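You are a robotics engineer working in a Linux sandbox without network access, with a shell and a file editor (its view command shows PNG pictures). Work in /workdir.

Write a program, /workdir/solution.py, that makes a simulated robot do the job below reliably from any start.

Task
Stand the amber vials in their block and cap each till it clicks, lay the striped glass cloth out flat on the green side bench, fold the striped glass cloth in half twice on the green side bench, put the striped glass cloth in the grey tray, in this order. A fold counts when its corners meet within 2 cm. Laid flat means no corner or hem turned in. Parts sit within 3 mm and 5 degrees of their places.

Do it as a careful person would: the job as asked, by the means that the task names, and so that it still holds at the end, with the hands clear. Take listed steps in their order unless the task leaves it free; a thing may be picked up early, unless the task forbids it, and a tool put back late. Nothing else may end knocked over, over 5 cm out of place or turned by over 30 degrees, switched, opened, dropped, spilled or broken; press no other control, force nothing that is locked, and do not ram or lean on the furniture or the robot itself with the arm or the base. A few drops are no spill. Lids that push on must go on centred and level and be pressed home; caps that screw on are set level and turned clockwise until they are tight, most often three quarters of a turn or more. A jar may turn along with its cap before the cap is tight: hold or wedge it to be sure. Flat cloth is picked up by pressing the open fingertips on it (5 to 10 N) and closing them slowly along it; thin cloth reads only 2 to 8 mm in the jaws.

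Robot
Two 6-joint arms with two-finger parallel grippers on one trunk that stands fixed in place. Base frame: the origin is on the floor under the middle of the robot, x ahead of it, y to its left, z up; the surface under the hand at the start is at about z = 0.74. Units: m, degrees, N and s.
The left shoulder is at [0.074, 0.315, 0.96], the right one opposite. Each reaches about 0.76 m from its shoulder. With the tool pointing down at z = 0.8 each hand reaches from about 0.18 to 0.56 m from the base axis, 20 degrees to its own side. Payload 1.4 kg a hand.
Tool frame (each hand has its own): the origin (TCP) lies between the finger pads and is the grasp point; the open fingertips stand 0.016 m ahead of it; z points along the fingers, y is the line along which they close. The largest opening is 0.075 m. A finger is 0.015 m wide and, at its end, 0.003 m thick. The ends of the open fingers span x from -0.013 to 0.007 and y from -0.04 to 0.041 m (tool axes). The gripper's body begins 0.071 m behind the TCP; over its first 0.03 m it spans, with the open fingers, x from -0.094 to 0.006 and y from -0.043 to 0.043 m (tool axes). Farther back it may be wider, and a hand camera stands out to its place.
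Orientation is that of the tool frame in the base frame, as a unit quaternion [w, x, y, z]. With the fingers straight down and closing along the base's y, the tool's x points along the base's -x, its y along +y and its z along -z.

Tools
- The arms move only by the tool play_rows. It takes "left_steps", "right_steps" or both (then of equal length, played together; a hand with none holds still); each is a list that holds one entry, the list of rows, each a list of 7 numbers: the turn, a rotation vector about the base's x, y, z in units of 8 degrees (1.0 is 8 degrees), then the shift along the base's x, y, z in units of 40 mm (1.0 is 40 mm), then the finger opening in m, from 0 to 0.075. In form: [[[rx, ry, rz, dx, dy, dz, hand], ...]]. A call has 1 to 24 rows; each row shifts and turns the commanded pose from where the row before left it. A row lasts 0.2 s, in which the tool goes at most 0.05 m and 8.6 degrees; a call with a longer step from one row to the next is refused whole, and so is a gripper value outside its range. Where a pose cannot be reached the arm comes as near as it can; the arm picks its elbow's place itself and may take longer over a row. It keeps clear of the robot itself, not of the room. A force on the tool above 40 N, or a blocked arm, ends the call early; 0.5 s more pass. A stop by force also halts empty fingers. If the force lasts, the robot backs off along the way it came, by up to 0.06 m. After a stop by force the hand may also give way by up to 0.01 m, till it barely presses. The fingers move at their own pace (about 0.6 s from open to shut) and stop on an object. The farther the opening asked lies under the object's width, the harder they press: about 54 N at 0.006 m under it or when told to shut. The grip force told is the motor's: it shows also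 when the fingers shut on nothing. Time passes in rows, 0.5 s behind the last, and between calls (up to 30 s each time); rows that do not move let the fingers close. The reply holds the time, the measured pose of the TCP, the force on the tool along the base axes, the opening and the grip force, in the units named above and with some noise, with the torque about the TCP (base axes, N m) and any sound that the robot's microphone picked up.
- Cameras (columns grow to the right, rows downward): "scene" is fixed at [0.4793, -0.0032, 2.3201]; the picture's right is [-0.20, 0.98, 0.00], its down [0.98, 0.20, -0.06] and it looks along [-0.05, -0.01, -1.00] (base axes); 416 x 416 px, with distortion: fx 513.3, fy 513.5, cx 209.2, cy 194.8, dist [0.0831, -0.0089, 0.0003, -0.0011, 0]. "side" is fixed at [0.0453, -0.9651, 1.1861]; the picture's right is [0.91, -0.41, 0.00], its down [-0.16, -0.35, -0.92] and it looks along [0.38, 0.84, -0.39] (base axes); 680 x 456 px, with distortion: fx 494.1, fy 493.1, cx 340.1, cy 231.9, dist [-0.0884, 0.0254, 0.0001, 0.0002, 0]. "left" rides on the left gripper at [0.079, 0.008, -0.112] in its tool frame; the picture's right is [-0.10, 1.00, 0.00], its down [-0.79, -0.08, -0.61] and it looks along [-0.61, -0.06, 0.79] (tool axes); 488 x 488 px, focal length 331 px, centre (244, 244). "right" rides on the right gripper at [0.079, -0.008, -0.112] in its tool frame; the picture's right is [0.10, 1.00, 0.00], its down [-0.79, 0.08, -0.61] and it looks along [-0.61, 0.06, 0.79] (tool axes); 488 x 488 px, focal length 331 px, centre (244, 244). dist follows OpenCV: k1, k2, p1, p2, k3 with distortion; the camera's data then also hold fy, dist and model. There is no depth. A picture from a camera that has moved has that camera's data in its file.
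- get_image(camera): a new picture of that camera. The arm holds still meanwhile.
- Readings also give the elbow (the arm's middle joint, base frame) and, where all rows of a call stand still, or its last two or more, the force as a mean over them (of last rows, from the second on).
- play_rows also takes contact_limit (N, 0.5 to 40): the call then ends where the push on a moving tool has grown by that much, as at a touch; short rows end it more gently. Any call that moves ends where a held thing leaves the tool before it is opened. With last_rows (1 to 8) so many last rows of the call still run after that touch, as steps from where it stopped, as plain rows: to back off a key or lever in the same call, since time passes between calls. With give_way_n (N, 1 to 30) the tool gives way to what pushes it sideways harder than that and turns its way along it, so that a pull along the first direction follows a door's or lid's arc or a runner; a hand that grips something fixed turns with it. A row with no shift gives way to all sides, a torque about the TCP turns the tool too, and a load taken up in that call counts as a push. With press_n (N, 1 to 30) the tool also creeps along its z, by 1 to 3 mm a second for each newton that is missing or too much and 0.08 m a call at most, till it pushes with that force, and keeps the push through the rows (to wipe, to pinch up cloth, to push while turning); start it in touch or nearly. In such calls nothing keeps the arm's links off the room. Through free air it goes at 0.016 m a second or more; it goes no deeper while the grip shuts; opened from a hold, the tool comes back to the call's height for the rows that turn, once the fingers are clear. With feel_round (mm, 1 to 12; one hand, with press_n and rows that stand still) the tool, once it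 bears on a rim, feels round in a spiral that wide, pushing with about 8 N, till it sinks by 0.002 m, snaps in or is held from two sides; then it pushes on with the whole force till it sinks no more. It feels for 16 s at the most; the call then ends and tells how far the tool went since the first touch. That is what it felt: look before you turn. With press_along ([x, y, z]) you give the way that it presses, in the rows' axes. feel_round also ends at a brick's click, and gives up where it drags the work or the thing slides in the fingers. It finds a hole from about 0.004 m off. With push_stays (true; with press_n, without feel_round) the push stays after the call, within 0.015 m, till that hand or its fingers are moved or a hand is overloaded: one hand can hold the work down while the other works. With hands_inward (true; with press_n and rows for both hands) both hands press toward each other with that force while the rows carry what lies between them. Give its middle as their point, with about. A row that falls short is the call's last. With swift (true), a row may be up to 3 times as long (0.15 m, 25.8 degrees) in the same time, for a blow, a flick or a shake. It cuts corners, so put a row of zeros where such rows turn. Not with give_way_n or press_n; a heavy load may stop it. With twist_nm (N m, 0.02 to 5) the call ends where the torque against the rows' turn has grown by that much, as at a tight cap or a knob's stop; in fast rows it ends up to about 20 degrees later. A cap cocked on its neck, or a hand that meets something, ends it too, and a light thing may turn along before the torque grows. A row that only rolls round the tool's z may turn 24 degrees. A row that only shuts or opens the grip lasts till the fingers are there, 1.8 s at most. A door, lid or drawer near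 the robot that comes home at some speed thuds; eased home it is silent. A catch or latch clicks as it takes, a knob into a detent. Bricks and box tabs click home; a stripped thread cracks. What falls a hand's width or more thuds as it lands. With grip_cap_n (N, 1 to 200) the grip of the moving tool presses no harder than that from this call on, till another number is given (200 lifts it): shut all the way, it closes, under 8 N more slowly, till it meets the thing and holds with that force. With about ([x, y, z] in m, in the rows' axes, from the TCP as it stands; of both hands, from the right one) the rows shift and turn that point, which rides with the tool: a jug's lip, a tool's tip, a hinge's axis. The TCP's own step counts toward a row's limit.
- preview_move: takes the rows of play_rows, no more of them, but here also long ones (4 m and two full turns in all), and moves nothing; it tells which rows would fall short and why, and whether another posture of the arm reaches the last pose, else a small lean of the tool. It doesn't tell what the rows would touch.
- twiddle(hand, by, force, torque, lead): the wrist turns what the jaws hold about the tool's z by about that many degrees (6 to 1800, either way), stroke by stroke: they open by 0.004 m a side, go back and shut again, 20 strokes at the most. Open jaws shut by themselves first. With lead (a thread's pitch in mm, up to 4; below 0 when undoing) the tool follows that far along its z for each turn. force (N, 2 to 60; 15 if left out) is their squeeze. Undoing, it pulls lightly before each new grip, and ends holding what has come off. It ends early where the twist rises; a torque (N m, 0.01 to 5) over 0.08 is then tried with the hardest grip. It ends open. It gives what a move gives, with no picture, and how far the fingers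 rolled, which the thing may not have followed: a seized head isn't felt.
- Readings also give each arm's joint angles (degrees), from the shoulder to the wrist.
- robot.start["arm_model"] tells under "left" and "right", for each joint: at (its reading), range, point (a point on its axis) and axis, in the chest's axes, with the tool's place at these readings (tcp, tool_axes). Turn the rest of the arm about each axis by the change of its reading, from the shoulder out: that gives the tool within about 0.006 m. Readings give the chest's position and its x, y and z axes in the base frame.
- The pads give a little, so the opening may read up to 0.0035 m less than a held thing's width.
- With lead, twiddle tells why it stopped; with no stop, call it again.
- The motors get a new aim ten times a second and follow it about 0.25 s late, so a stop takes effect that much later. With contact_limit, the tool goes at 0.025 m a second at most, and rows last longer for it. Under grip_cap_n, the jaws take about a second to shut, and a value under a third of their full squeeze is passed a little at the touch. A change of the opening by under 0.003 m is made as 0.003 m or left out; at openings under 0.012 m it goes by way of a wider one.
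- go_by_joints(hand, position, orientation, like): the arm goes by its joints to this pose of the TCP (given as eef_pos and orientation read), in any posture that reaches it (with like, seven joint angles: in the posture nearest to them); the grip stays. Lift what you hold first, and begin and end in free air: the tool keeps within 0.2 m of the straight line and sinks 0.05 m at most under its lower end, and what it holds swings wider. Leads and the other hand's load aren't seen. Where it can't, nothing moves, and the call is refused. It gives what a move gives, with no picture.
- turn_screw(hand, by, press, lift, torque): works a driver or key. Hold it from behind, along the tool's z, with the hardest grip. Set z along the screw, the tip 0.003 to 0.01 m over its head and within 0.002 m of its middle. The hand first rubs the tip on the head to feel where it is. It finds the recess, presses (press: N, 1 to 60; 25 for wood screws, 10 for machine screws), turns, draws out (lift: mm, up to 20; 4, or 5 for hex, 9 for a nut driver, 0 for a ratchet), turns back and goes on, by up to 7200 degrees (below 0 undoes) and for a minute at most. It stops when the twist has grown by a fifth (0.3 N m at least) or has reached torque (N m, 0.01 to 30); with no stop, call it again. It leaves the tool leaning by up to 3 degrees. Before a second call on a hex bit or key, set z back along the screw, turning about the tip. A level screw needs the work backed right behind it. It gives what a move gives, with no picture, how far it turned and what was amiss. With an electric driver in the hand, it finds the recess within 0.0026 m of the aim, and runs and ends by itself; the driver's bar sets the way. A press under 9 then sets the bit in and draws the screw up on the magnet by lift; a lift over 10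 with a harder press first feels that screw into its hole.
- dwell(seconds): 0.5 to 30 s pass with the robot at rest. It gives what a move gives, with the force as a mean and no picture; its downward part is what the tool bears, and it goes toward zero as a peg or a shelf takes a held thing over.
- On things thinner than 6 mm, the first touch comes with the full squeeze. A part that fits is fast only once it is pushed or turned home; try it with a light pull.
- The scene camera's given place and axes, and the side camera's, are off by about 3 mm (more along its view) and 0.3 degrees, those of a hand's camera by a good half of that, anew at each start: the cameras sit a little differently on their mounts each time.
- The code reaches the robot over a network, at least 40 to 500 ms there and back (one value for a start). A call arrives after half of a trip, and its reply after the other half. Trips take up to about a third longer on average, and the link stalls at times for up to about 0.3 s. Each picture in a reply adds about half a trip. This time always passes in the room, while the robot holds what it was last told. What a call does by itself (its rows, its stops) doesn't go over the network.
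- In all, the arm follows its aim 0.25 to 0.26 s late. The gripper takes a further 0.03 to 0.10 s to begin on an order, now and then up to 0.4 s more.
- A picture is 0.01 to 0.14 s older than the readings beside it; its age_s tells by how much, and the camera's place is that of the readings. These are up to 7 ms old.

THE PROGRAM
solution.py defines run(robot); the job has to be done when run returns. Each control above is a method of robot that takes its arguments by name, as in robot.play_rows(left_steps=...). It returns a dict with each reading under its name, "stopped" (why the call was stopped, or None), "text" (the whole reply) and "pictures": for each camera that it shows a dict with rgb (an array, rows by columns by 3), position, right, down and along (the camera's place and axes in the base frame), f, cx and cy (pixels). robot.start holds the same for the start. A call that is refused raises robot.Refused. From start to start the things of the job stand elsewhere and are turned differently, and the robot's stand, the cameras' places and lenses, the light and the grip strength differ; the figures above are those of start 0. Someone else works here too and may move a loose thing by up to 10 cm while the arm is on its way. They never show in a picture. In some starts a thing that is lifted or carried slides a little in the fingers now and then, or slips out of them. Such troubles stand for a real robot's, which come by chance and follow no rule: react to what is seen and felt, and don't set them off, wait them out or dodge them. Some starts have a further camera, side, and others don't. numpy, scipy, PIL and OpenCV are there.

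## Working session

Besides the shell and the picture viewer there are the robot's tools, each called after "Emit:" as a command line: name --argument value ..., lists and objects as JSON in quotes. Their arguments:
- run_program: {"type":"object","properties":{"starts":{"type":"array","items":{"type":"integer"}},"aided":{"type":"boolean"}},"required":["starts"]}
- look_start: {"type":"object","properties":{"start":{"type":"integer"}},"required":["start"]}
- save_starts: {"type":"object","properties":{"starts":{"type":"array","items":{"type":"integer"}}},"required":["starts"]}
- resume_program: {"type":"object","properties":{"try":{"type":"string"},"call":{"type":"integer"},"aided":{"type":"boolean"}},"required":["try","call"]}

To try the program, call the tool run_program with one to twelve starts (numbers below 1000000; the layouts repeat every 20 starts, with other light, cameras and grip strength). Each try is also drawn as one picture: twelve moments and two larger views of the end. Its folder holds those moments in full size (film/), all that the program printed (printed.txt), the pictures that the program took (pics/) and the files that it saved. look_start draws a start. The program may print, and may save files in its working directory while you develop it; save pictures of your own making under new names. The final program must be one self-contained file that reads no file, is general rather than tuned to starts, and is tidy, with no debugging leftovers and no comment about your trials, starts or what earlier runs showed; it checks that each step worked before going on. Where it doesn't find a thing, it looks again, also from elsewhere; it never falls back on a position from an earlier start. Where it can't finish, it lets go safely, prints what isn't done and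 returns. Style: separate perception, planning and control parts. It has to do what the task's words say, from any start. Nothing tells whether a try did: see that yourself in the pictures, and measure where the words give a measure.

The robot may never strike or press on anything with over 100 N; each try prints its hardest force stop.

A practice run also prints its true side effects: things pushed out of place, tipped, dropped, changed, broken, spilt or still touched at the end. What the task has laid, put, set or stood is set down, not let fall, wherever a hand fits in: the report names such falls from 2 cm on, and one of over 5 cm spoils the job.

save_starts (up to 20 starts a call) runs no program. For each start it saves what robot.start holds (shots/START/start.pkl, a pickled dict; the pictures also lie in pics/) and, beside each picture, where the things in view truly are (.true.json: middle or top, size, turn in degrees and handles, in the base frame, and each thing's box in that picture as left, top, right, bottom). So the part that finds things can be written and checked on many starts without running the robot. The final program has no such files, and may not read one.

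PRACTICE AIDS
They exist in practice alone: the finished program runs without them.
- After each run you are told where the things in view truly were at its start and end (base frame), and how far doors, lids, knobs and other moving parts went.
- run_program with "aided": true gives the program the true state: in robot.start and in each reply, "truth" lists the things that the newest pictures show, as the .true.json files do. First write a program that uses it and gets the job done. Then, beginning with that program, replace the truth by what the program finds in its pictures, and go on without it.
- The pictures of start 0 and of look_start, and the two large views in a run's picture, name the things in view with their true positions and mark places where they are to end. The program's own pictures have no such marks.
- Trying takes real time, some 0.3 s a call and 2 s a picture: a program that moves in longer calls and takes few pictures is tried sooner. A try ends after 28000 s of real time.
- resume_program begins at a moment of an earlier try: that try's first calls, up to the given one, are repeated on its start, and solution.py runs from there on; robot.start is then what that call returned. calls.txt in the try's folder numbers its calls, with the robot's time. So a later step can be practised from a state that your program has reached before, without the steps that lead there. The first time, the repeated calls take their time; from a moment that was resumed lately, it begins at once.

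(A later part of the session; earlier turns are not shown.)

Emit:
run_program --starts '[568,570,576,578,588,590,596,598,608,610,616,618]' --aided true

```text
start 568: the program ran to its end; ended at 486 s after 297 calls; force stops 0; side effects: none; picture: runs/039_start568/film.png
truly, at the start (base frame, m): amber vial middle [0.352, 0.773, 0.766], turned 168.0 degrees; amber vial middle [0.424, 0.754, 0.766], turned 126.0 degrees; amber vial middle [0.639, 0.532, 0.766], turned -143.0 degrees; amber vial middle [0.301, 0.307, 0.766], turned -81.0 degrees; white snap cap middle [0.403, 0.313, 0.746], turned -37.0 degrees; white snap cap middle [0.514, 0.544, 0.746], turned 130.0 degrees; white snap cap middle [0.313, 0.543, 0.746], turned 125.0 degrees; white snap cap middle [0.49, 0.682, 0.746], turned 89.0 degrees; striped glass cloth middle [0.458, 0.165, 0.761], its own corners [[0.574, 0.171, 0.741], [0.547, 0.069, 0.747], [0.44, 0.181, 0.794], [0.399, 0.3, 0.741]], 26% lying open; grey tray top [0.455, -0.147, 0.744], turned -90.0 degrees; grey tray middle [0.455, -0.147, 0.755], turned -90.0 degrees; long vial block middle [0.392, 0.53, 0.751], turned -90.0 degrees
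truly, at the end (base frame, m): amber vial middle [0.352, 0.773, 0.766], turned 168.0 degrees; amber vial middle [0.424, 0.754, 0.766], turned 126.0 degrees; amber vial middle [0.639, 0.532, 0.766], turned -143.0 degrees; amber vial middle [0.233, 0.253, 0.753], turned -112.0 degrees; white snap cap middle [0.351, 0.384, 0.746], turned -16.0 degrees; white snap cap middle [0.514, 0.544, 0.746], turned 130.0 degrees; white snap cap middle [0.313, 0.543, 0.746], turned 125.0 degrees; white snap cap middle [0.49, 0.682, 0.746], turned 89.0 degrees; striped glass cloth middle [0.371, -0.154, 0.746], its own corners [[0.39, -0.006, 0.741], [0.395, -0.001, 0.742], [0.388, -0.008, 0.749], [0.42, -0.077, 0.747]], 28% lying open; green side bench top [0.492, 0.16, 0.74], turned -90.0 degrees; grey tray top [0.442, -0.446, 0.744], turned -90.0 degrees; grey tray middle [0.442, -0.446, 0.755], turned -90.0 degrees; long vial block middle [0.392, 0.53, 0.751], turned -90.0 degrees
A step did not work: the hands were stopped: stopped in row 4 (right hand): the held thing left the tool; the commanded pose is now the measured one

start 570: the program ran to its end; ended at 449 s after 245 calls; force stops 0; side effects: none; picture: runs/039_start570/film.png
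truly, at the start (base frame, m): amber vial middle [0.547, 0.601, 0.766], turned 95.0 degrees; amber vial middle [0.438, 0.768, 0.766], turned -45.0 degrees; amber vial middle [0.282, 0.803, 0.766], turned 100.0 degrees; amber vial middle [0.566, 0.736, 0.766], turned -168.0 degrees; white snap cap middle [0.317, 0.576, 0.746], turned -165.0 degrees; white snap cap middle [0.291, 0.678, 0.746], turned -72.0 degrees; white snap cap middle [0.506, 0.534, 0.746], turned -97.0 degrees; white snap cap middle [0.394, 0.395, 0.746], turned -45.0 degrees; striped glass cloth middle [0.405, 0.214, 0.762], its own corners [[0.516, 0.213, 0.741], [0.479, 0.123, 0.741], [0.381, 0.224, 0.754], [0.354, 0.362, 0.743]], 25% lying open; green side bench top [0.492, 0.26, 0.74], turned -90.0 degrees; grey tray top [0.52, -0.15, 0.744], turned -116.0 degrees; long vial block middle [0.392, 0.63, 0.751], turned -90.0 degrees; grey tray middle [0.52, -0.15, 0.755], turned -116.0 degrees
truly, at the end (base frame, m): amber vial middle [0.547, 0.601, 0.766], turned 95.0 degrees; amber vial middle [0.438, 0.768, 0.766], turned -45.0 degrees; amber vial middle [0.282, 0.803, 0.766], turned 100.0 degrees; amber vial middle [0.566, 0.736, 0.766], turned -168.0 degrees; white snap cap middle [0.317, 0.576, 0.746], turned -165.0 degrees; white snap cap middle [0.291, 0.678, 0.746], turned -72.0 degrees; white snap cap middle [0.506, 0.534, 0.746], turned -97.0 degrees; white snap cap middle [0.394, 0.395, 0.746], turned -45.0 degrees; striped glass cloth middle [0.352, 0.03, 0.745], its own corners [[0.286, -0.247, 0.773], [0.509, -0.062, 0.751], [0.3, 0.323, 0.767], [0.521, 0.11, 0.741]], 56% lying open; green side bench top [0.492, 0.26, 0.74], turned -90.0 degrees; grey tray top [0.432,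 -0.346, 0.744], turned -93.0 degrees; grey tray middle [0.432, -0.346, 0.755], turned -93.0 degrees
A step did not work: the hands were stopped: stopped in row 1 (right hand): the held thing left the tool; the commanded pose is now the measured one

start 576: the program ran to its end; ended at 501 s after 305 calls; force stops 0; side effects: none; picture: runs/039_start576/film.png
truly, at the start (base frame, m): amber vial middle [0.381, 0.581, 0.766], turned 13.0 degrees; amber vial middle [0.554, 0.512, 0.766], turned 167.0 degrees; amber vial middle [0.365, 0.385, 0.766], turned 48.0 degrees; amber vial middle [0.319, 0.278, 0.766], turned 15.0 degrees; white snap cap middle [0.306, 0.455, 0.746], turned 66.0 degrees; white snap cap middle [0.335, 0.53, 0.746], turned -110.0 degrees; white snap cap middle [0.601, 0.393, 0.746], turned 14.0 degrees; white snap cap middle [0.386, 0.285, 0.746], turned 176.0 degrees; striped glass cloth middle [0.521, 0.083, 0.763], its own corners [[0.627, 0.048, 0.741], [0.546, -0.036, 0.741], [0.489, 0.108, 0.79], [0.51, 0.217, 0.743]], 24% lying open; green side bench top [0.542, 0.11, 0.74], turned -90.0 degrees; grey tray top [0.527, -0.203, 0.744], turned -96.0 degrees; long vial block middle [0.442, 0.48, 0.751], turned -90.0 degrees; grey tray middle [0.527, -0.203, 0.755], turned -96.0 degrees
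truly, at the end (base frame, m): amber vial middle [0.381, 0.581, 0.766], turned 13.0 degrees; amber vial middle [0.554, 0.512, 0.766], turned 167.0 degrees; amber vial middle [0.382, 0.441, 0.752], turned -10.0 degrees; amber vial middle [0.29, 0.278, 0.766], turned 2.0 degrees; white snap cap middle [0.306, 0.455, 0.746], turned 66.0 degrees; white snap cap middle [0.335, 0.53, 0.746], turned -110.0 degrees; white snap cap middle [0.601, 0.393, 0.746], turned 14.0 degrees; white snap cap middle [0.325, 0.286, 0.746], turned -173.0 degrees; striped glass cloth middle [0.326, -0.043, 0.746], its own corners [[0.373, 0.075, 0.755], [0.382, 0.052, 0.747], [0.387, 0.097, 0.743], [0.392, 0.093, 0.745]], 27% lying open; green side bench top [0.542, 0.11, 0.74], turned -90.0 degrees; grey tray top [0.449, -0.444, 0.744], turned -89.0 degrees; long vial block middle [0.442, 0.48, 0.751], turned -90.0 degrees
A step did not work: the cloth is out of reach
A step did not work: the hands were stopped: stopped in row 4 (right hand): the held thing left the tool; the commanded pose is now the measured one

start 578: the program ran to its end; ended at 502 s after 284 calls; force stops 0; side effects: none; picture: runs/039_start578/film.png
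truly, at the start (base frame, m): amber vial middle [0.415, 0.571, 0.766], turned -3.0 degrees; amber vial middle [0.334, 0.459, 0.766], turned 7.0 degrees; amber vial middle [0.418, 0.4, 0.766], turned 104.0 degrees; amber vial middle [0.485, 0.53, 0.766], turned -175.0 degrees; white snap cap middle [0.326, 0.281, 0.746], turned -18.0 degrees; white snap cap middle [0.351, 0.355, 0.746], turned 41.0 degrees; white snap cap middle [0.385, 0.458, 0.746], turned -88.0 degrees; white snap cap middle [0.616, 0.37, 0.746], turned 100.0 degrees; striped glass cloth middle [0.52, 0.01, 0.762], its own corners [[0.621, 0.027, 0.741], [0.6, -0.076, 0.746], [0.477, 0.024, 0.754], [0.429, 0.136, 0.745]], 27% lying open; grey tray top [0.558, -0.298, 0.744], turned -90.0 degrees; long vial block middle [0.492, 0.38, 0.751], turned -90.0 degrees; grey tray middle [0.558, -0.298, 0.755], turned -90.0 degrees
truly, at the end (base frame, m): amber vial middle [0.415, 0.571, 0.766], turned -3.0 degrees; amber vial middle [0.334, 0.459, 0.766], turned 7.0 degrees; amber vial middle [0.424, 0.456, 0.766], turned 102.0 degrees; amber vial middle [0.485, 0.53, 0.766], turned -175.0 degrees; white snap cap middle [0.299, 0.272, 0.746], turned -66.0 degrees; white snap cap middle [0.352, 0.399, 0.746], turned 57.0 degrees; white snap cap middle [0.385, 0.458, 0.746], turned -88.0 degrees; white snap cap middle [0.616, 0.37, 0.746], turned 100.0 degrees; striped glass cloth middle [0.439, 0.07, 0.744], its own corners [[0.474, 0.187, 0.755], [0.463, 0.211, 0.748], [0.464, 0.208, 0.747], [0.463, 0.206, 0.741]], 27% lying open; green side bench top [0.592, 0.01, 0.74], turned -90.0 degrees; grey tray top [0.477, -0.447, 0.744], turned -89.0 degrees; long vial block middle [0.501, 0.381, 0.751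], turned -84.0 degrees

start 588: the program ran to its end; ended at 370 s after 198 calls; force stops 1, the hardest at 40 N; side effects: none; picture: runs/039_start588/film.png
truly, at the start (base frame, m): amber vial middle [0.352, 0.773, 0.766], turned 168.0 degrees; amber vial middle [0.424, 0.754, 0.766], turned 126.0 degrees; amber vial middle [0.639, 0.532, 0.766], turned -143.0 degrees; amber vial middle [0.301, 0.307, 0.766], turned -81.0 degrees; white snap cap middle [0.403, 0.313, 0.746], turned -37.0 degrees; white snap cap middle [0.514, 0.544, 0.746], turned 130.0 degrees; white snap cap middle [0.313, 0.543, 0.746], turned 125.0 degrees; white snap cap middle [0.49, 0.682, 0.746], turned 89.0 degrees; striped glass cloth middle [0.458, 0.165, 0.761], its own corners [[0.574, 0.171, 0.741], [0.547, 0.069, 0.747], [0.44, 0.181, 0.794], [0.399, 0.3, 0.741]], 26% lying open; green side bench top [0.492, 0.16, 0.74], turned -90.0 degrees; grey tray top [0.455, -0.147, 0.744], turned -90.0 degrees; grey tray middle [0.455, -0.147, 0.755], turned -90.0 degrees; long vial block middle [0.392, 0.53, 0.751], turned -90.0 degrees
truly, at the end (base frame, m): amber vial middle [0.352, 0.773, 0.766], turned 168.0 degrees; amber vial middle [0.424, 0.754, 0.766], turned 126.0 degrees; amber vial middle [0.639, 0.532, 0.766], turned -143.0 degrees; amber vial middle [0.263, 0.325, 0.753], turned -116.0 degrees; white snap cap middle [0.36, 0.317, 0.746], turned -14.0 degrees; white snap cap middle [0.514, 0.544, 0.746], turned 130.0 degrees; white snap cap middle [0.313, 0.543, 0.746], turned 125.0 degrees; white snap cap middle [0.49, 0.682, 0.746], turned 89.0 degrees; striped glass cloth middle [0.394, 0.162, 0.745], its own corners [[0.457, 0.302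, 0.741], [0.459, 0.3, 0.742], [0.454, 0.296, 0.761], [0.521, 0.084, 0.742]], 31% lying open; green side bench top [0.492, 0.16, 0.74], turned -90.0 degrees; grey tray top [0.442, -0.447, 0.744], turned -91.0 degrees; grey tray middle [0.442, -0.447, 0.755], turned -91.0 degrees

start 590: the program ran to its end; ended at 532 s after 313 calls; force stops 2, the hardest at 44 N; side effects: none; picture: runs/039_start590/film.png
truly, at the start (base frame, m): amber vial middle [0.547, 0.601, 0.766], turned 95.0 degrees; amber vial middle [0.438, 0.768, 0.766], turned -45.0 degrees; amber vial middle [0.282, 0.803, 0.766], turned 100.0 degrees; amber vial middle [0.566, 0.736, 0.766], turned -168.0 degrees; white snap cap middle [0.317, 0.576, 0.746], turned -165.0 degrees; white snap cap middle [0.291, 0.678, 0.746], turned -72.0 degrees; white snap cap middle [0.506, 0.534, 0.746], turned -97.0 degrees; white snap cap middle [0.394, 0.395, 0.746], turned -45.0 degrees; striped glass cloth middle [0.405, 0.214, 0.762], its own corners [[0.516, 0.213, 0.741], [0.479, 0.123, 0.741], [0.381, 0.224, 0.754], [0.354, 0.362, 0.743]], 25% lying open; green side bench top [0.492, 0.26, 0.74], turned -90.0 degrees; grey tray top [0.52, -0.15, 0.744], turned -116.0 degrees; long vial block middle [0.392, 0.63, 0.751], turned -90.0 degrees; grey tray middle [0.52, -0.15, 0.755], turned -116.0 degrees
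truly, at the end (base frame, m): amber vial middle [0.547, 0.601, 0.766], turned 95.0 degrees; amber vial middle [0.438, 0.768, 0.766], turned -45.0 degrees; amber vial middle [0.282, 0.803, 0.766], turned 100.0 degrees; amber vial middle [0.566, 0.736, 0.766], turned -168.0 degrees; white snap cap middle [0.317, 0.576, 0.746], turned -165.0 degrees; white snap cap middle [0.291, 0.678, 0.746], turned -72.0 degrees; white snap cap middle [0.506, 0.534, 0.746], turned -97.0 degrees; white snap cap middle [0.394, 0.395, 0.746], turned -45.0 degrees; striped glass cloth middle [0.363, -0.112, 0.744], its own corners [[0.413, 0.022, 0.748], [0.418, 0.0, 0.748], [0.412, 0.02, 0.741], [0.415, 0.016, 0.745]], 26% lying open; green side bench top [0.492, 0.26, 0.74], turned -90.0 degrees; grey tray top [0.462, -0.373, 0.744], turned -90.0 degrees; grey tray middle [0.462, -0.373, 0.755], turned -90.0 degrees; long vial block middle [0.392, 0.63, 0.751], turned -90.0 degrees
A step did not work: the fingers did not catch the cloth
A step did not work: miss
A step did not work: the fingers did not catch the cloth

start 596: the program ran to its end; ended at 378 s after 241 calls; force stops 0; side effects: none; picture: runs/039_start596/film.png
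truly, at the start (base frame, m): amber vial middle [0.381, 0.581, 0.766], turned 13.0 degrees; amber vial middle [0.554, 0.512, 0.766], turned 167.0 degrees; amber vial middle [0.365, 0.385, 0.766], turned 48.0 degrees; amber vial middle [0.319, 0.278, 0.766], turned 15.0 degrees; white snap cap middle [0.306, 0.455, 0.746], turned 66.0 degrees; white snap cap middle [0.335, 0.53, 0.746], turned -110.0 degrees; white snap cap middle [0.601, 0.393, 0.746], turned 14.0 degrees; white snap cap middle [0.386, 0.285, 0.746], turned 176.0 degrees; striped glass cloth middle [0.521, 0.083, 0.763], its own corners [[0.627, 0.048, 0.741], [0.546, -0.036, 0.741], [0.489, 0.108, 0.79], [0.51, 0.217, 0.743]], 24% lying open; green side bench top [0.542, 0.11, 0.74], turned -90.0 degrees; grey tray top [0.527, -0.203, 0.744], turned -96.0 degrees; long vial block middle [0.442, 0.48, 0.751], turned -90.0 degrees; grey tray middle [0.527, -0.203, 0.755], turned -96.0 degrees
truly, at the end (base frame, m): amber vial middle [0.381, 0.581, 0.766], turned 13.0 degrees; amber vial middle [0.554, 0.512, 0.766], turned 167.0 degrees; amber vial middle [0.381, 0.443, 0.766], turned 44.0 degrees; amber vial middle [0.27, 0.288, 0.753], turned 77.0 degrees; white snap cap middle [0.306, 0.455, 0.746], turned 66.0 degrees; white snap cap middle [0.335, 0.53, 0.746], turned -110.0 degrees; white snap cap middle [0.601, 0.393, 0.746], turned 14.0 degrees; white snap cap middle [0.346, 0.279, 0.746], turned 173.0 degrees; striped glass cloth middle [0.377, 0.209, 0.746], its own corners [[0.457, 0.322, 0.755], [0.445, 0.309, 0.763], [0.452, 0.324, 0.741], [0.458, 0.324, 0.742]], 25% lying open; green side bench top [0.542, 0.11, 0.74], turned -90.0 degrees; grey tray top [0.448, -0.447, 0.744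], turned -90.0 degrees; grey tray middle [0.448, -0.447, 0.755], turned -90.0 degrees; long vial block middle [0.442, 0.48, 0.751], turned -90.0 degrees

start 598: the program ran to its end; ended at 539 s after 314 calls; force stops 0; side effects: amber cap0 on the floor; picture: runs/039_start598/film.png
truly, at the start (base frame, m): amber vial middle [0.415, 0.571, 0.766], turned -3.0 degrees; amber vial middle [0.334, 0.459, 0.766], turned 7.0 degrees; amber vial middle [0.418, 0.4, 0.766], turned 104.0 degrees; amber vial middle [0.485, 0.53, 0.766], turned -175.0 degrees; white snap cap middle [0.326, 0.281, 0.746], turned -18.0 degrees; white snap cap middle [0.351, 0.355, 0.746], turned 41.0 degrees; white snap cap middle [0.385, 0.458, 0.746], turned -88.0 degrees; white snap cap middle [0.616, 0.37, 0.746], turned 100.0 degrees; striped glass cloth middle [0.52, 0.01, 0.762], its own corners [[0.621, 0.027, 0.741], [0.6, -0.076, 0.746], [0.477, 0.024, 0.754], [0.429, 0.136, 0.745]], 27% lying open; green side bench top [0.592, 0.01, 0.74], turned -90.0 degrees; grey tray top [0.558, -0.298, 0.744], turned -90.0 degrees; long vial block middle [0.492, 0.38, 0.751], turned -90.0 degrees
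truly, at the end (base frame, m): amber vial middle [0.415, 0.571, 0.766], turned -3.0 degrees; amber vial middle [0.334, 0.459, 0.766], turned 7.0 degrees; amber vial middle [0.423, 0.458, 0.766], turned 99.0 degrees; amber vial middle [0.485, 0.53, 0.766], turned -175.0 degrees; white snap cap middle [0.799, 0.257, 0.006], turned -97.0 degrees; white snap cap middle [0.349, 0.421, 0.746], turned 60.0 degrees; white snap cap middle [0.385, 0.458, 0.746], turned -88.0 degrees; white snap cap middle [0.616, 0.37, 0.746], turned 100.0 degrees; striped glass cloth middle [0.505, 0.019, 0.744], its own corners [[0.464, 0.155, 0.755], [0.493, 0.133, 0.75], [0.474, 0.158, 0.742], [0.471, 0.161, 0.751]], 26% lying open; green side bench top [0.592, 0.01, 0.74], turned -90.0 degrees; grey tray top [0.477, -0.446, 0.744], turned -90.0 degrees; long vial block middle [0.504, 0.382, 0.751], turned -83.0 degrees
A step did not work: a place is out of reach
A step did not work: a place is out of reach

start 608: the program ran to its end; ended at 494 s after 303 calls; force stops 0; side effects: none; picture: runs/039_start608/film.png
truly, at the start (base frame, m): amber vial middle [0.352, 0.773, 0.766], turned 168.0 degrees; amber vial middle [0.424, 0.754, 0.766], turned 126.0 degrees; amber vial middle [0.639, 0.532, 0.766], turned -143.0 degrees; amber vial middle [0.301, 0.307, 0.766], turned -81.0 degrees; white snap cap middle [0.403, 0.313, 0.746], turned -37.0 degrees; white snap cap middle [0.514, 0.544, 0.746], turned 130.0 degrees; white snap cap middle [0.313, 0.543, 0.746], turned 125.0 degrees; white snap cap middle [0.49, 0.682, 0.746], turned 89.0 degrees; striped glass cloth middle [0.458, 0.165, 0.761], its own corners [[0.574, 0.171, 0.741], [0.547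, 0.069, 0.747], [0.44, 0.181, 0.794], [0.399, 0.3, 0.741]], 26% lying open; green side bench top [0.492, 0.16, 0.74], turned -90.0 degrees; grey tray top [0.455, -0.147, 0.744], turned -90.0 degrees; long vial block middle [0.392, 0.53, 0.751], turned -90.0 degrees; grey tray middle [0.455, -0.147, 0.755], turned -90.0 degrees
truly, at the end (base frame, m): amber vial middle [0.352, 0.773, 0.766], turned 168.0 degrees; amber vial middle [0.424, 0.754, 0.766], turned 126.0 degrees; amber vial middle [0.639, 0.532, 0.766], turned -143.0 degrees; amber vial middle [0.251, 0.264, 0.753], turned 94.0 degrees; white snap cap middle [0.331, 0.383, 0.746], turned -10.0 degrees; white snap cap middle [0.514, 0.544, 0.746], turned 130.0 degrees; white snap cap middle [0.313, 0.543, 0.746], turned 125.0 degrees; white snap cap middle [0.49, 0.682, 0.746], turned 89.0 degrees; striped glass cloth middle [0.357, -0.178, 0.746], its own corners [[0.39, -0.028, 0.741], [0.394, -0.031, 0.742], [0.382, -0.039, 0.758], [0.405, -0.096, 0.748]], 27% lying open; green side bench top [0.492, 0.16, 0.74], turned -90.0 degrees; grey tray middle [0.445, -0.436, 0.755], turned -90.0 degrees; long vial block middle [0.392, 0.53, 0.751], turned -90.0 degrees
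A step did not work: miss

start 610: the program ran to its end; ended at 546 s after 278 calls; force stops 0; side effects: none; picture: runs/039_start610/film.png
truly, at the start (base frame, m): amber vial middle [0.547, 0.601, 0.766], turned 95.0 degrees; amber vial middle [0.438, 0.768, 0.766], turned -45.0 degrees; amber vial middle [0.282, 0.803, 0.766], turned 100.0 degrees; amber vial middle [0.566, 0.736, 0.766], turned -168.0 degrees; white snap cap middle [0.317, 0.576, 0.746], turned -165.0 degrees; white snap cap middle [0.291, 0.678, 0.746], turned -72.0 degrees; white snap cap middle [0.506, 0.534, 0.746], turned -97.0 degrees; white snap cap middle [0.394, 0.395, 0.746], turned -45.0 degrees; striped glass cloth middle [0.405, 0.214, 0.762], its own corners [[0.516, 0.213, 0.741], [0.479, 0.123, 0.741], [0.381, 0.224, 0.754], [0.354, 0.362, 0.743]], 25% lying open; green side bench top [0.492, 0.26, 0.74], turned -90.0 degrees; grey tray top [0.52, -0.15, 0.744], turned -116.0 degrees; long vial block middle [0.392, 0.63, 0.751], turned -90.0 degrees; grey tray middle [0.52, -0.15, 0.755], turned -116.0 degrees
truly, at the end (base frame, m): amber vial middle [0.547, 0.601, 0.766], turned 95.0 degrees; amber vial middle [0.438, 0.768, 0.766], turned -45.0 degrees; amber vial middle [0.282, 0.803, 0.766], turned 100.0 degrees; amber vial middle [0.566, 0.736, 0.766], turned -168.0 degrees; white snap cap middle [0.317, 0.576, 0.746], turned -165.0 degrees; white snap cap middle [0.291, 0.678, 0.746], turned -72.0 degrees; white snap cap middle [0.506, 0.534, 0.746], turned -97.0 degrees; white snap cap middle [0.394, 0.395, 0.746], turned -45.0 degrees; striped glass cloth middle [0.433, -0.196, 0.751], its own corners [[0.404, -0.065, 0.755],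 [0.44, -0.115, 0.748], [0.423, -0.043, 0.742], [0.427, -0.039, 0.746]], 26% lying open; green side bench top [0.492, 0.26, 0.74], turned -90.0 degrees; grey tray top [0.442, -0.415, 0.744], turned -93.0 degrees; grey tray middle [0.442, -0.415, 0.755], turned -93.0 degrees; long vial block middle [0.392, 0.63, 0.751], turned -90.0 degrees
A step did not work: the hands were stopped: right hand out of reach, approached as far as the arm can

start 616: the program ran to its end; ended at 452 s after 280 calls; force stops 0; side effects: none; picture: runs/039_start616/film.png
truly, at the start (base frame, m): amber vial middle [0.381, 0.581, 0.766], turned 13.0 degrees; amber vial middle [0.554, 0.512, 0.766], turned 167.0 degrees; amber vial middle [0.365, 0.385, 0.766], turned 48.0 degrees; amber vial middle [0.319, 0.278, 0.766], turned 15.0 degrees; white snap cap middle [0.306, 0.455, 0.746], turned 66.0 degrees; white snap cap middle [0.335, 0.53, 0.746], turned -110.0 degrees; white snap cap middle [0.601, 0.393, 0.746], turned 14.0 degrees; white snap cap middle [0.386, 0.285, 0.746], turned 176.0 degrees; striped glass cloth middle [0.521, 0.083, 0.763], its own corners [[0.627, 0.048, 0.741], [0.546, -0.036, 0.741], [0.489, 0.108, 0.79], [0.51, 0.217, 0.743]], 24% lying open; grey tray top [0.527, -0.203, 0.744], turned -96.0 degrees; long vial block middle [0.442, 0.48, 0.751], turned -90.0 degrees; grey tray middle [0.527, -0.203, 0.755], turned -96.0 degrees
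truly, at the end (base frame, m): amber vial middle [0.381, 0.581, 0.766], turned 13.0 degrees; amber vial middle [0.554, 0.512, 0.766], turned 167.0 degrees; amber vial middle [0.381, 0.458, 0.766], turned 45.0 degrees; amber vial middle [0.284, 0.278, 0.766], turned 8.0 degrees; white snap cap middle [0.306, 0.455, 0.746], turned 66.0 degrees; white snap cap middle [0.335, 0.53, 0.746], turned -110.0 degrees; white snap cap middle [0.601, 0.393, 0.746], turned 14.0 degrees; white snap cap middle [0.324, 0.276, 0.746], turned 178.0 degrees; striped glass cloth middle [0.273, -0.073, 0.736], its own corners [[0.355, 0.026, 0.746], [0.353, -0.013, 0.765], [0.354, 0.052, 0.743], [0.36, 0.05, 0.744]], 23% lying open; green side bench top [0.542, 0.11, 0.74], turned -90.0 degrees; grey tray top [0.446, -0.449, 0.744], turned -90.0 degrees; grey tray middle [0.446, -0.449, 0.755], turned -90.0 degrees; long vial block middle [0.442, 0.48, 0.751], turned -90.0 degrees
A step did not work: the cloth is out of reach
A step did not work: the cloth is out of reach

start 618: the program ran to its end; ended at 541 s after 286 calls; force stops 0; side effects: amber cap0 on the floor; picture: runs/039_start618/film.png
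truly, at the start (base frame, m): amber vial middle [0.415, 0.571, 0.766], turned -3.0 degrees; amber vial middle [0.334, 0.459, 0.766], turned 7.0 degrees; amber vial middle [0.418, 0.4, 0.766], turned 104.0 degrees; amber vial middle [0.485, 0.53, 0.766], turned -175.0 degrees; white snap cap middle [0.326, 0.281, 0.746], turned -18.0 degrees; white snap cap middle [0.351, 0.355, 0.746], turned 41.0 degrees; white snap cap middle [0.385, 0.458, 0.746], turned -88.0 degrees; white snap cap middle [0.616, 0.37, 0.746], turned 100.0 degrees; striped glass cloth middle [0.52, 0.01, 0.762], its own corners [[0.621, 0.027, 0.741], [0.6, -0.076, 0.746], [0.477, 0.024, 0.754], [0.429, 0.136, 0.745]], 27% lying open; green side bench top [0.592, 0.01, 0.74], turned -90.0 degrees; grey tray top [0.558, -0.298, 0.744], turned -90.0 degrees; long vial block middle [0.492, 0.38, 0.751], turned -90.0 degrees
truly, at the end (base frame, m): amber vial middle [0.415, 0.571, 0.766], turned -3.0 degrees; amber vial middle [0.334, 0.459, 0.766], turned 7.0 degrees; amber vial middle [0.424, 0.451, 0.766], turned 102.0 degrees; amber vial middle [0.485, 0.53, 0.766], turned -175.0 degrees; white snap cap middle [0.123, 0.27, 0.006], turned -122.0 degrees; white snap cap middle [0.336, 0.428, 0.746], turned 38.0 degrees; white snap cap middle [0.385, 0.458, 0.746], turned -88.0 degrees; white snap cap middle [0.616, 0.37, 0.746], turned 100.0 degrees; striped glass cloth middle [0.468, 0.116, 0.744], its own corners [[0.442, 0.246, 0.769], [0.449, 0.238, 0.763], [0.45, 0.253, 0.741], [0.461, 0.232, 0.747]], 26% lying open; green side bench top [0.592, 0.01, 0.74], turned -90.0 degrees; grey tray top [0.476, -0.449, 0.744], turned -90.0 degrees; grey tray middle [0.476, -0.449, 0.755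], turned -90.0 degrees; long vial block middle [0.493, 0.38, 0.751], turned -90.0 degrees
```

```bash
cd /workdir; python3 dev/sm.py 039 2>&1 | head -150
```

```text
568 #48 -> .26 [174 276 110 23.] [0 0 .49 0 ] 44 41  
   hang[0.49] {stopped in row 7 (left hand)} o1.7 tail(0.74) o2.1 taut0.564 keep l apex(0.92) o2.5 taut0.424 #122 -> .99 [466 332 474 33.] [.93 .94 .96 .96] 9 8 flat 
   FOLD 1 o2.3/2.3 #142 -> [5, 6] 
   FOLD 2 o4.0 #165 -> 10 #190 -> 10 
   STOW nip27 {stopped in row 4 (right hand} [TROUBLE the hands were stopped: stopped in row 4 (right hand] #204 -> 11 
   STOW nip38 o2.7 #219 -> 32 
   STOW scoop o3.0 #235 -> 33 
   STOW nip27 o1.7 #248 -> 30 
   STOW nip38 o2.5 #260 -> 66 
   STOW scoop o2.9 #276 -> 66 
   STOW nip27 o2.5 #288 -> 76 
   STOW nip38 o2.5
570 #49 -> .25 [ 95 265 115 235.] [ 0 .06 -.1 .07] 74 20  
   hang[0.63] o8.7 tail(0.93) o2.0 taut0.557 keep l apex(0.93) o2.6 taut0.416 #117 -> .97 [468 334 461 31.] [.93 .9 .91 .33] 9 8  
   edge[0.93,0.9]s1 o2.3/8.7 {stopped in row 1 (right hand} [TROUBLE the hands were stopped: stopped in row 1 (right hand] #149 -> .27 [381 134 343 10.] [-.52 .09 .62 -.02] 46 23  
   edge[-0.02,0.62]s-1 o3.2/5.7 taut0.413 #182 -> .51 [340 204 456 226.] [ .95 .88 .5 -.03] 26 49  
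   hang[0.95] o2.3 tail(0.0) tail(-0.04) o2.1 taut0.567 keep l apex(None) apex(None) #245 -> .55 [550 292 441 33.] [0 0 .96 0 ] 90 18 
576 #48 -> .24 [110 236 170 215.] [ 0 -.16 .44 -.08] 34 26  
   hang[0.44] o2.0 tail(0.56) o2.0 taut0.575 keep l apex(0.94) o2.5 taut0.418 #113 -> .93 [465 303 462 319.] [.93 .83 0 .69] 17 31  
   edge[0.93,0.83]s1 o2.8/1.9 taut0.419 #143 -> .98 [462 331 470 324.] [.87 .95 .85 .87] 9 3 flat 
   FOLD 1 o2.2/2.2 #162 -> [6, 4] 
   FOLD 2 o5.2 #184 -> 15 #215 -> 15 
   STOW nip38 [TROUBLE the cloth is out of reach] #220 -> 15 
   STOW scoop o3.8 #237 -> 13 
   STOW nip27 o2.0 #251 -> 21 
   STOW nip38 o3.8 #267 -> 37 
   STOW scoop o3.5 #281 -> 37 
   STOW nip27 {stopped in row 4 (right hand} [TROUBLE the hands were stopped: stopped in row 4 (right hand] #293 -> 36 
   STOW nip38 o3.6 #305 -> 45
578 #48 -> .26 [142 238 148 231.] [ .07 0 -.03 -.27] 31 30  
   hang[0.07] o2.0 tail(0.7) o2.0 taut0.511 tail(0.12) tail(0.17) o2.0 taut0.526 keep r apex(0.92) o2.5 taut0.412 #151 -> 1.00 [468 330 472 336.] [.91 .91 .95 .85] 5 6 flat 
   FOLD 1 o2.2/2.2 #175 -> [8, 12] 
   FOLD 2 o3.0 #196 -> 468 
   FOLD 2 o3.5 #220 -> 58 #239 -> 20 
   STOW scoop o4.0 #255 -> 23 
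   STOW nip27 o2.0 #271 -> 19 
   STOW nip38 o3.0 #284 -> 27
588 #50 -> .26 [177 278 109 228.] [0 0 .44 0 ] 45 45  
   hang[0.44] o2.0 tail(0.68) o2.0 taut0.556 keep l apex(0.93) o2.5 taut0.415 #117 -> .98 [466 332 470 326.] [.94 .92 .85 .87] 9 5 flat 
   FOLD 1 o2.0/2.2 #137 -> [2, 3] 
   FOLD 2 o2.7 #154 -> 470 
   FOLD 2 {stopped in row 3 (left hand)} o2.5 #171 -> 473 
   FOLD 2 o7.5 #198 -> 227
590 #48 -> .25 [ 97 265 114 237.] [ 0 .1 -.01 .1 ] 73 20  
   hang[0.62] o1.7 tail(0.77) o2.0 taut0.552 keep l apex(0.94) o2.3 taut0.421 #118 -> .96 [465 332 466 30.] [.93 .9 .89 .49] 7 7  
   edge[0.93,0.9]s1 o2.3/2.0 taut0.413 #147 -> .97 [464 320 468 32.] [.84 .94 .84 .79] 13 2  
   FOLD 1 o2.0/2.3 #166 -> [5, 7] 
   FOLD 2 o5.8 #185 -> 11 #207 -> 10 
   STOW scoop o3.8 #224 -> 9 
   STOW nip27 o3.2 #236 -> 9 
   STOW nip38 o8.4 #248 -> 20 
   STOW scoop o7.0 #262 -> 19 
   STOW nip27 o2.3 #274 -> 23 
   STOW nip38 {stopped in row 3 (right hand} o0.0 [TROUBLE the fingers did not catch the cloth] #287 -> 22 
   STOW scoop o0.0 [TROUBLE miss] #302 -> 22 
   STOW nip27 {stopped in row 3 (right hand} o0.0 [TROUBLE the fingers did not catch the cloth]
596 #48 -> .24 [109 235 171 22.] [ 0 -.19 .56 -.09] 36 23  
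   hang[0.56] o2.1 tail(0.67) o2.1 taut0.561 keep l apex(0.95) o2.3 taut0.419 #113 -> .98 [471 329 464 311.] [.9 .88 .77 .25] 14 15  
   edge[0.9,0.88]s1 o2.3/1.9 taut0.425 #142 -> .98 [464 329 470 324.] [.93 .95 .89 .87] 9 3 flat 
   FOLD 1 o2.1/2.1 #167 -> [7, 5] 
   FOLD 2 o2.7 #190 -> 464 
   FOLD 2 o3.2 #214 -> 462 
   FOLD 2 o3.8 #241 -> 28
598 #48 -> .26 [138 240 146 235.] [ .08 -.21 -.08 -.24] 34 27  
   hang[0.08] o2.0 tail(0.91) o2.0 taut0.513 tail(0.55) o1.6 taut0.563 keep l apex(0.96) o2.3 taut0.425 #138 -> .96 [466 328 460 33.] [.92 .9 .52 .75] 14 11  
   FOLD 1 o2.3/2.2 #163 -> [4, 3] 
   FOLD 2 o6.1 #186 -> 22 #206 -> 19 
   STOW nip27 {stopped in row 5 (right hand} o2.5 #222 -> 19 
   STOW nip38 o7.7 #238 -> 17 
   STOW scoop o2.9 #256 -> 17 
   STOW nip27 o1.3 #269 -> 28 
   STOW nip38 o4.3 #281 -> 38 
   STOW scoop o3.8 [TROUBLE a place is out of reach] #299 -> 36 
   STOW nip27 o2.9 [TROUBLE a place is out of reach] #314 -> 36
608 #48 -> .26 [174 277 109 229.] [0 0 .46 0 ] 44 44  
   hang[0.46] o2.4 tail(0.72) o1.9 taut0.556 keep l apex(0.93) o2.4 taut0.404 #118 -> .98 [466 332 464 326.] [.92 .86 .88 .69] 9 8  
   FOLD 1 o2.0/2.2 #139 -> [3, 8] 
   FOLD 2 o6.1 #162 -> 21 #189 -> 19 
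   STOW scoop o0.0 [TROUBLE miss] #205 -> 19 
   STOW nip27 o2.2 #220 -> 24 
   STOW nip38 o2.7 #234 -> 28 
   STOW scoop o3.7 #252 -> 28 
   STOW nip27 o1.7 #265 -> 52 
   STOW nip38 o2.7 #278 -> 71 
   STOW scoop o2.7 #293 -> 70 
   STOW nip27 o2.0
610 #49 -> .25 [ 91 271 113 237.] [0 .08 0 .08] 77 20  
   hang[0.63] o2.3 tail(0.84) o2.0 taut0.557 keep l apex(0.95) o2.6 taut0.417 #121 -> .98 [466 334 468 324.] [.93 .95 .88 .84] 8 9 flat 
   FOLD 1 o2.0/2.3 #141 -> [9, 7] 
   FOLD 2 o3.8 #160 -> 21 #184 -> 10 
   STOW nip27 o3.2 #198 -> 10 
   STOW nip38 o3.2 #212 -> 14 
   STOW scoop o7.5 #227 -> 14 
   STOW nip27 o2.9 #239 -> 19 
   STOW nip38 o3.2 #251 -> 32 
   STOW scoop [TROUBLE the hands were stopped: right hand out of reach, app] #257 -> 32 
   STOW nip27 o2.0 #269 -> 55 
   STOW nip38 o2.9
616 #48 -> .24 [105 236 168 22.] [ 0 -.05 .47 -.11] 37 23  
   hang[0.47] o2.0 tail(0.63) o2.2 taut0.576 keep l apex(0.94) o2.5 taut0.419 #113 -> .96 [470 326 450 332.] [.9 .9 .71 .47] 13 17  
   FOLD 1 o2.2/2.8 #133 -> [4, 6] 
   FOLD 2 o3.6 #157 -> 47 #186 -> 25 
   STOW nip27 [TROUBLE the cloth is out of reach] #191 -> 25 
   STOW nip38 [TROUBLE the cloth is out of reach] #196 -> 25 
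   STOW scoop o3.9 #212 -> 30 
   STOW nip27 o2.5 #228 -> 35 
   STOW nip38 o2.8 #242 -> 41 
   STOW scoop o3.4 #256 -> 46 
   STOW nip27 o3.6 #268 -> 55 
   STOW nip38 o2.8
618 #49 -> .26 [138 240 148 234.] [ .03 -.21 -.03 -.27] 33 29  
   hang[0.03] o1.9 tail(0.88) o2.2 taut0.514 tail(-0.47) tail(0.4) o2.2 taut0.566 keep l apex(0.96) o2.7 taut0.421 #147 -> .95 [468 322 438 328.] [.92 .93 .53 .45] 16 11  
   edge[0.92,0.93]s1 o2.4/2.2 taut0.414 #174 -> .98 [466 324 446 328.] [.88 .87 .86 .61] 19 0  
   FOLD 1 o2.2/1.9 #199 -> [5, 25] 
   FOLD 2 o3.8 #220 -> 59 #238 -> 36 
   STOW nip38 {stopped in row 5 (right hand} o3.0 #253 -> 32 
   STOW scoop o3.8 #271 -> 32 
   STOW nip27 o3.2 #286 -> 32
```

```bash
cd /workdir; cat dev/e39.py; wc -l src/*.py
```

```text
import traceback
class Late(BaseException): pass
def now(): return [l[2]['t'] for l in _R[0].log if l[2].get('t') is not None][-1]
def real(): return time.time()-_R[0].t0
def vary(tag,g):
    if real()>(1000 if tag in ('cycle','hang') else 1200 if tag in('edge','flip','iron','fold_lengthwise') else 1450 if tag=='fold_across' else 1560): raise Late()
    if tag=='cycle': return note('CYCLE',now())
    if tag=='trial': return note('STOW',g)
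    if tag in ('fold_lengthwise','fold_across','brush','stow'): return note({'fold_across':'FOLD 2','brush':'BRUSH','stow':'STOW'}.get(tag,'FOLD 1'))
    if tag=='iron': return note('IRON',g)
    note('V',tag,dict(side=int(g.side),merit=round(float(g.merit),1),m=[round(float(t.match),2) for t in g.tips.values()]))
def tell_quad(q): note('Q %.2f'%q.seen.area,np.round(q.sides*1e3),np.round(q.matches,2),'%.0f %.0f'%(q.bulge*1e3,q.dent*1e3),'flat' if q.is_flat(.8) else '')
def truth(tag,cam=None): tell(tag)
_done=SpreadPlan.is_done
def is_done(self,quad):
    _done(self,quad); return quad.is_flat(.3) or quad.is_open() and self.open_looks>1
SpreadPlan.is_done=is_done
def scoop2(self,hand,edge,inward,model):
    Scoop.UNDER,Scoop.RUN_UP=.025,.037; scoop=Scoop(model,edge,inward)
    arms,place,wide=self.arms,scoop.place,scoop.WIDE
    before={hand:shifted(place,-scoop.RUN_UP*inward)}
    self.hover(before,wide); self.through([self.over(before,0.001)],0.04); arms.push({hand:-3*UP},rows=2)
    dz=self.tip(hand)[2]-place[2]+.002; note('  dz %.1f'%(dz*1e3))
    self.through([self.over(before,dz)],0.04); self.through([self.over({hand:place},dz)],0.04); note('  under',np.round((self.tip(hand)-place[:3])*1e3))
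    p,R=arms.goal[hand]
    st=arms.follow({hand:[(p-s*scoop.half+max(2*s-1,0)*(.008*inward+.001*UP),R,(1-s)*wide) for s in (.15,.3,.45,.6,.75,.9,1,1,1,1)]})
    if st: arms.hold({hand:0.0},rows=4)
    self.through([self.over({hand:shifted(place,-scoop.half)},0.02)],0.06); self.angles[hand]=place[3:]; note('  lifted',arms.opening(hand))
    if not self.holds(hand): raise Trouble('miss')
    return shifted(place,-scoop.half)
def trial(C,q,way):
    hand='right'; tips=C.tips; edge,inward=q.end(-1); tell('G0 '+way)
    if way=='scoop': at=scoop2(tips,hand,edge,inward,C.models[hand])
    else:
        nip=Nip(C.models[hand],edge,inward,int(way[3:])/1e3,.0045); tips.pinch({hand:nip.place},nip.wide,13.,nip.sweep); at=shifted(nip.place,nip.sweep)
    tell('G1 '+way); at=vec(*at_height(at,BENCH_Z),at[3],0,45)
    tips.carry({hand:shifted(at,.065*UP-.03*inward)},{hand:shifted(at,.018*UP-.075*inward)},speed=.08); tell('G2 '+way)
    tips.release(hand)
def go(R):
    W=Workplace(R); W.calibrate(); C=ClothWork(W); C.TIME_ALLOWED=1e5; C.block.home=C.survey.block.pose
    try:
        while True:
            vary('cycle',None); C.attempt(C.make_room); q=C.spread(); C.doubled=True
            q=C.repeat(C.fold_lengthwise,q,lambda q:q.is_flat(.55))
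            if not q.is_folded(1): continue
            q=C.repeat(C.fold_across,q,lambda q:q.is_folded(1),6); tell('F2')
            if q.is_folded(2): break
        vary('brush',None); C.attempt(C.brush,q,0); tell('F3'); ways=['nip38','scoop','nip27']; k=START//2
        for n in range(8):
            at=q.centre-(.05 if n else 0)*LEFT; h='left' if at[1]>.1 else 'right'; n and h=='left' and C.tips.park('right'); views=C.views({h:at},5); h=='left' and C.tips.park('left'); seen=ClothMap(views,C.survey); show(seen,'look',views); q=Quad(seen); tell_quad(q); tell('G3')
            if q.corners[1][1]<-.27: break
            vary('trial',ways[(k+n)%3]); C.attempt(trial,C,q,ways[(k+n)%3])
    except Late: note('LATE',now())
   214 src/a_geom.py
   165 src/b_cam.py
   220 src/b_survey.py
   146 src/b_things.py
   260 src/b_ucloth.py
   152 src/c_plan.py
   340 src/c_uplan.py
   182 src/d_ctrl.py
   188 src/d_ucloth.py
   377 src/e_job.py
   469 src/e_ucloth.py
    18 src/f_main.py
  2731 total
```

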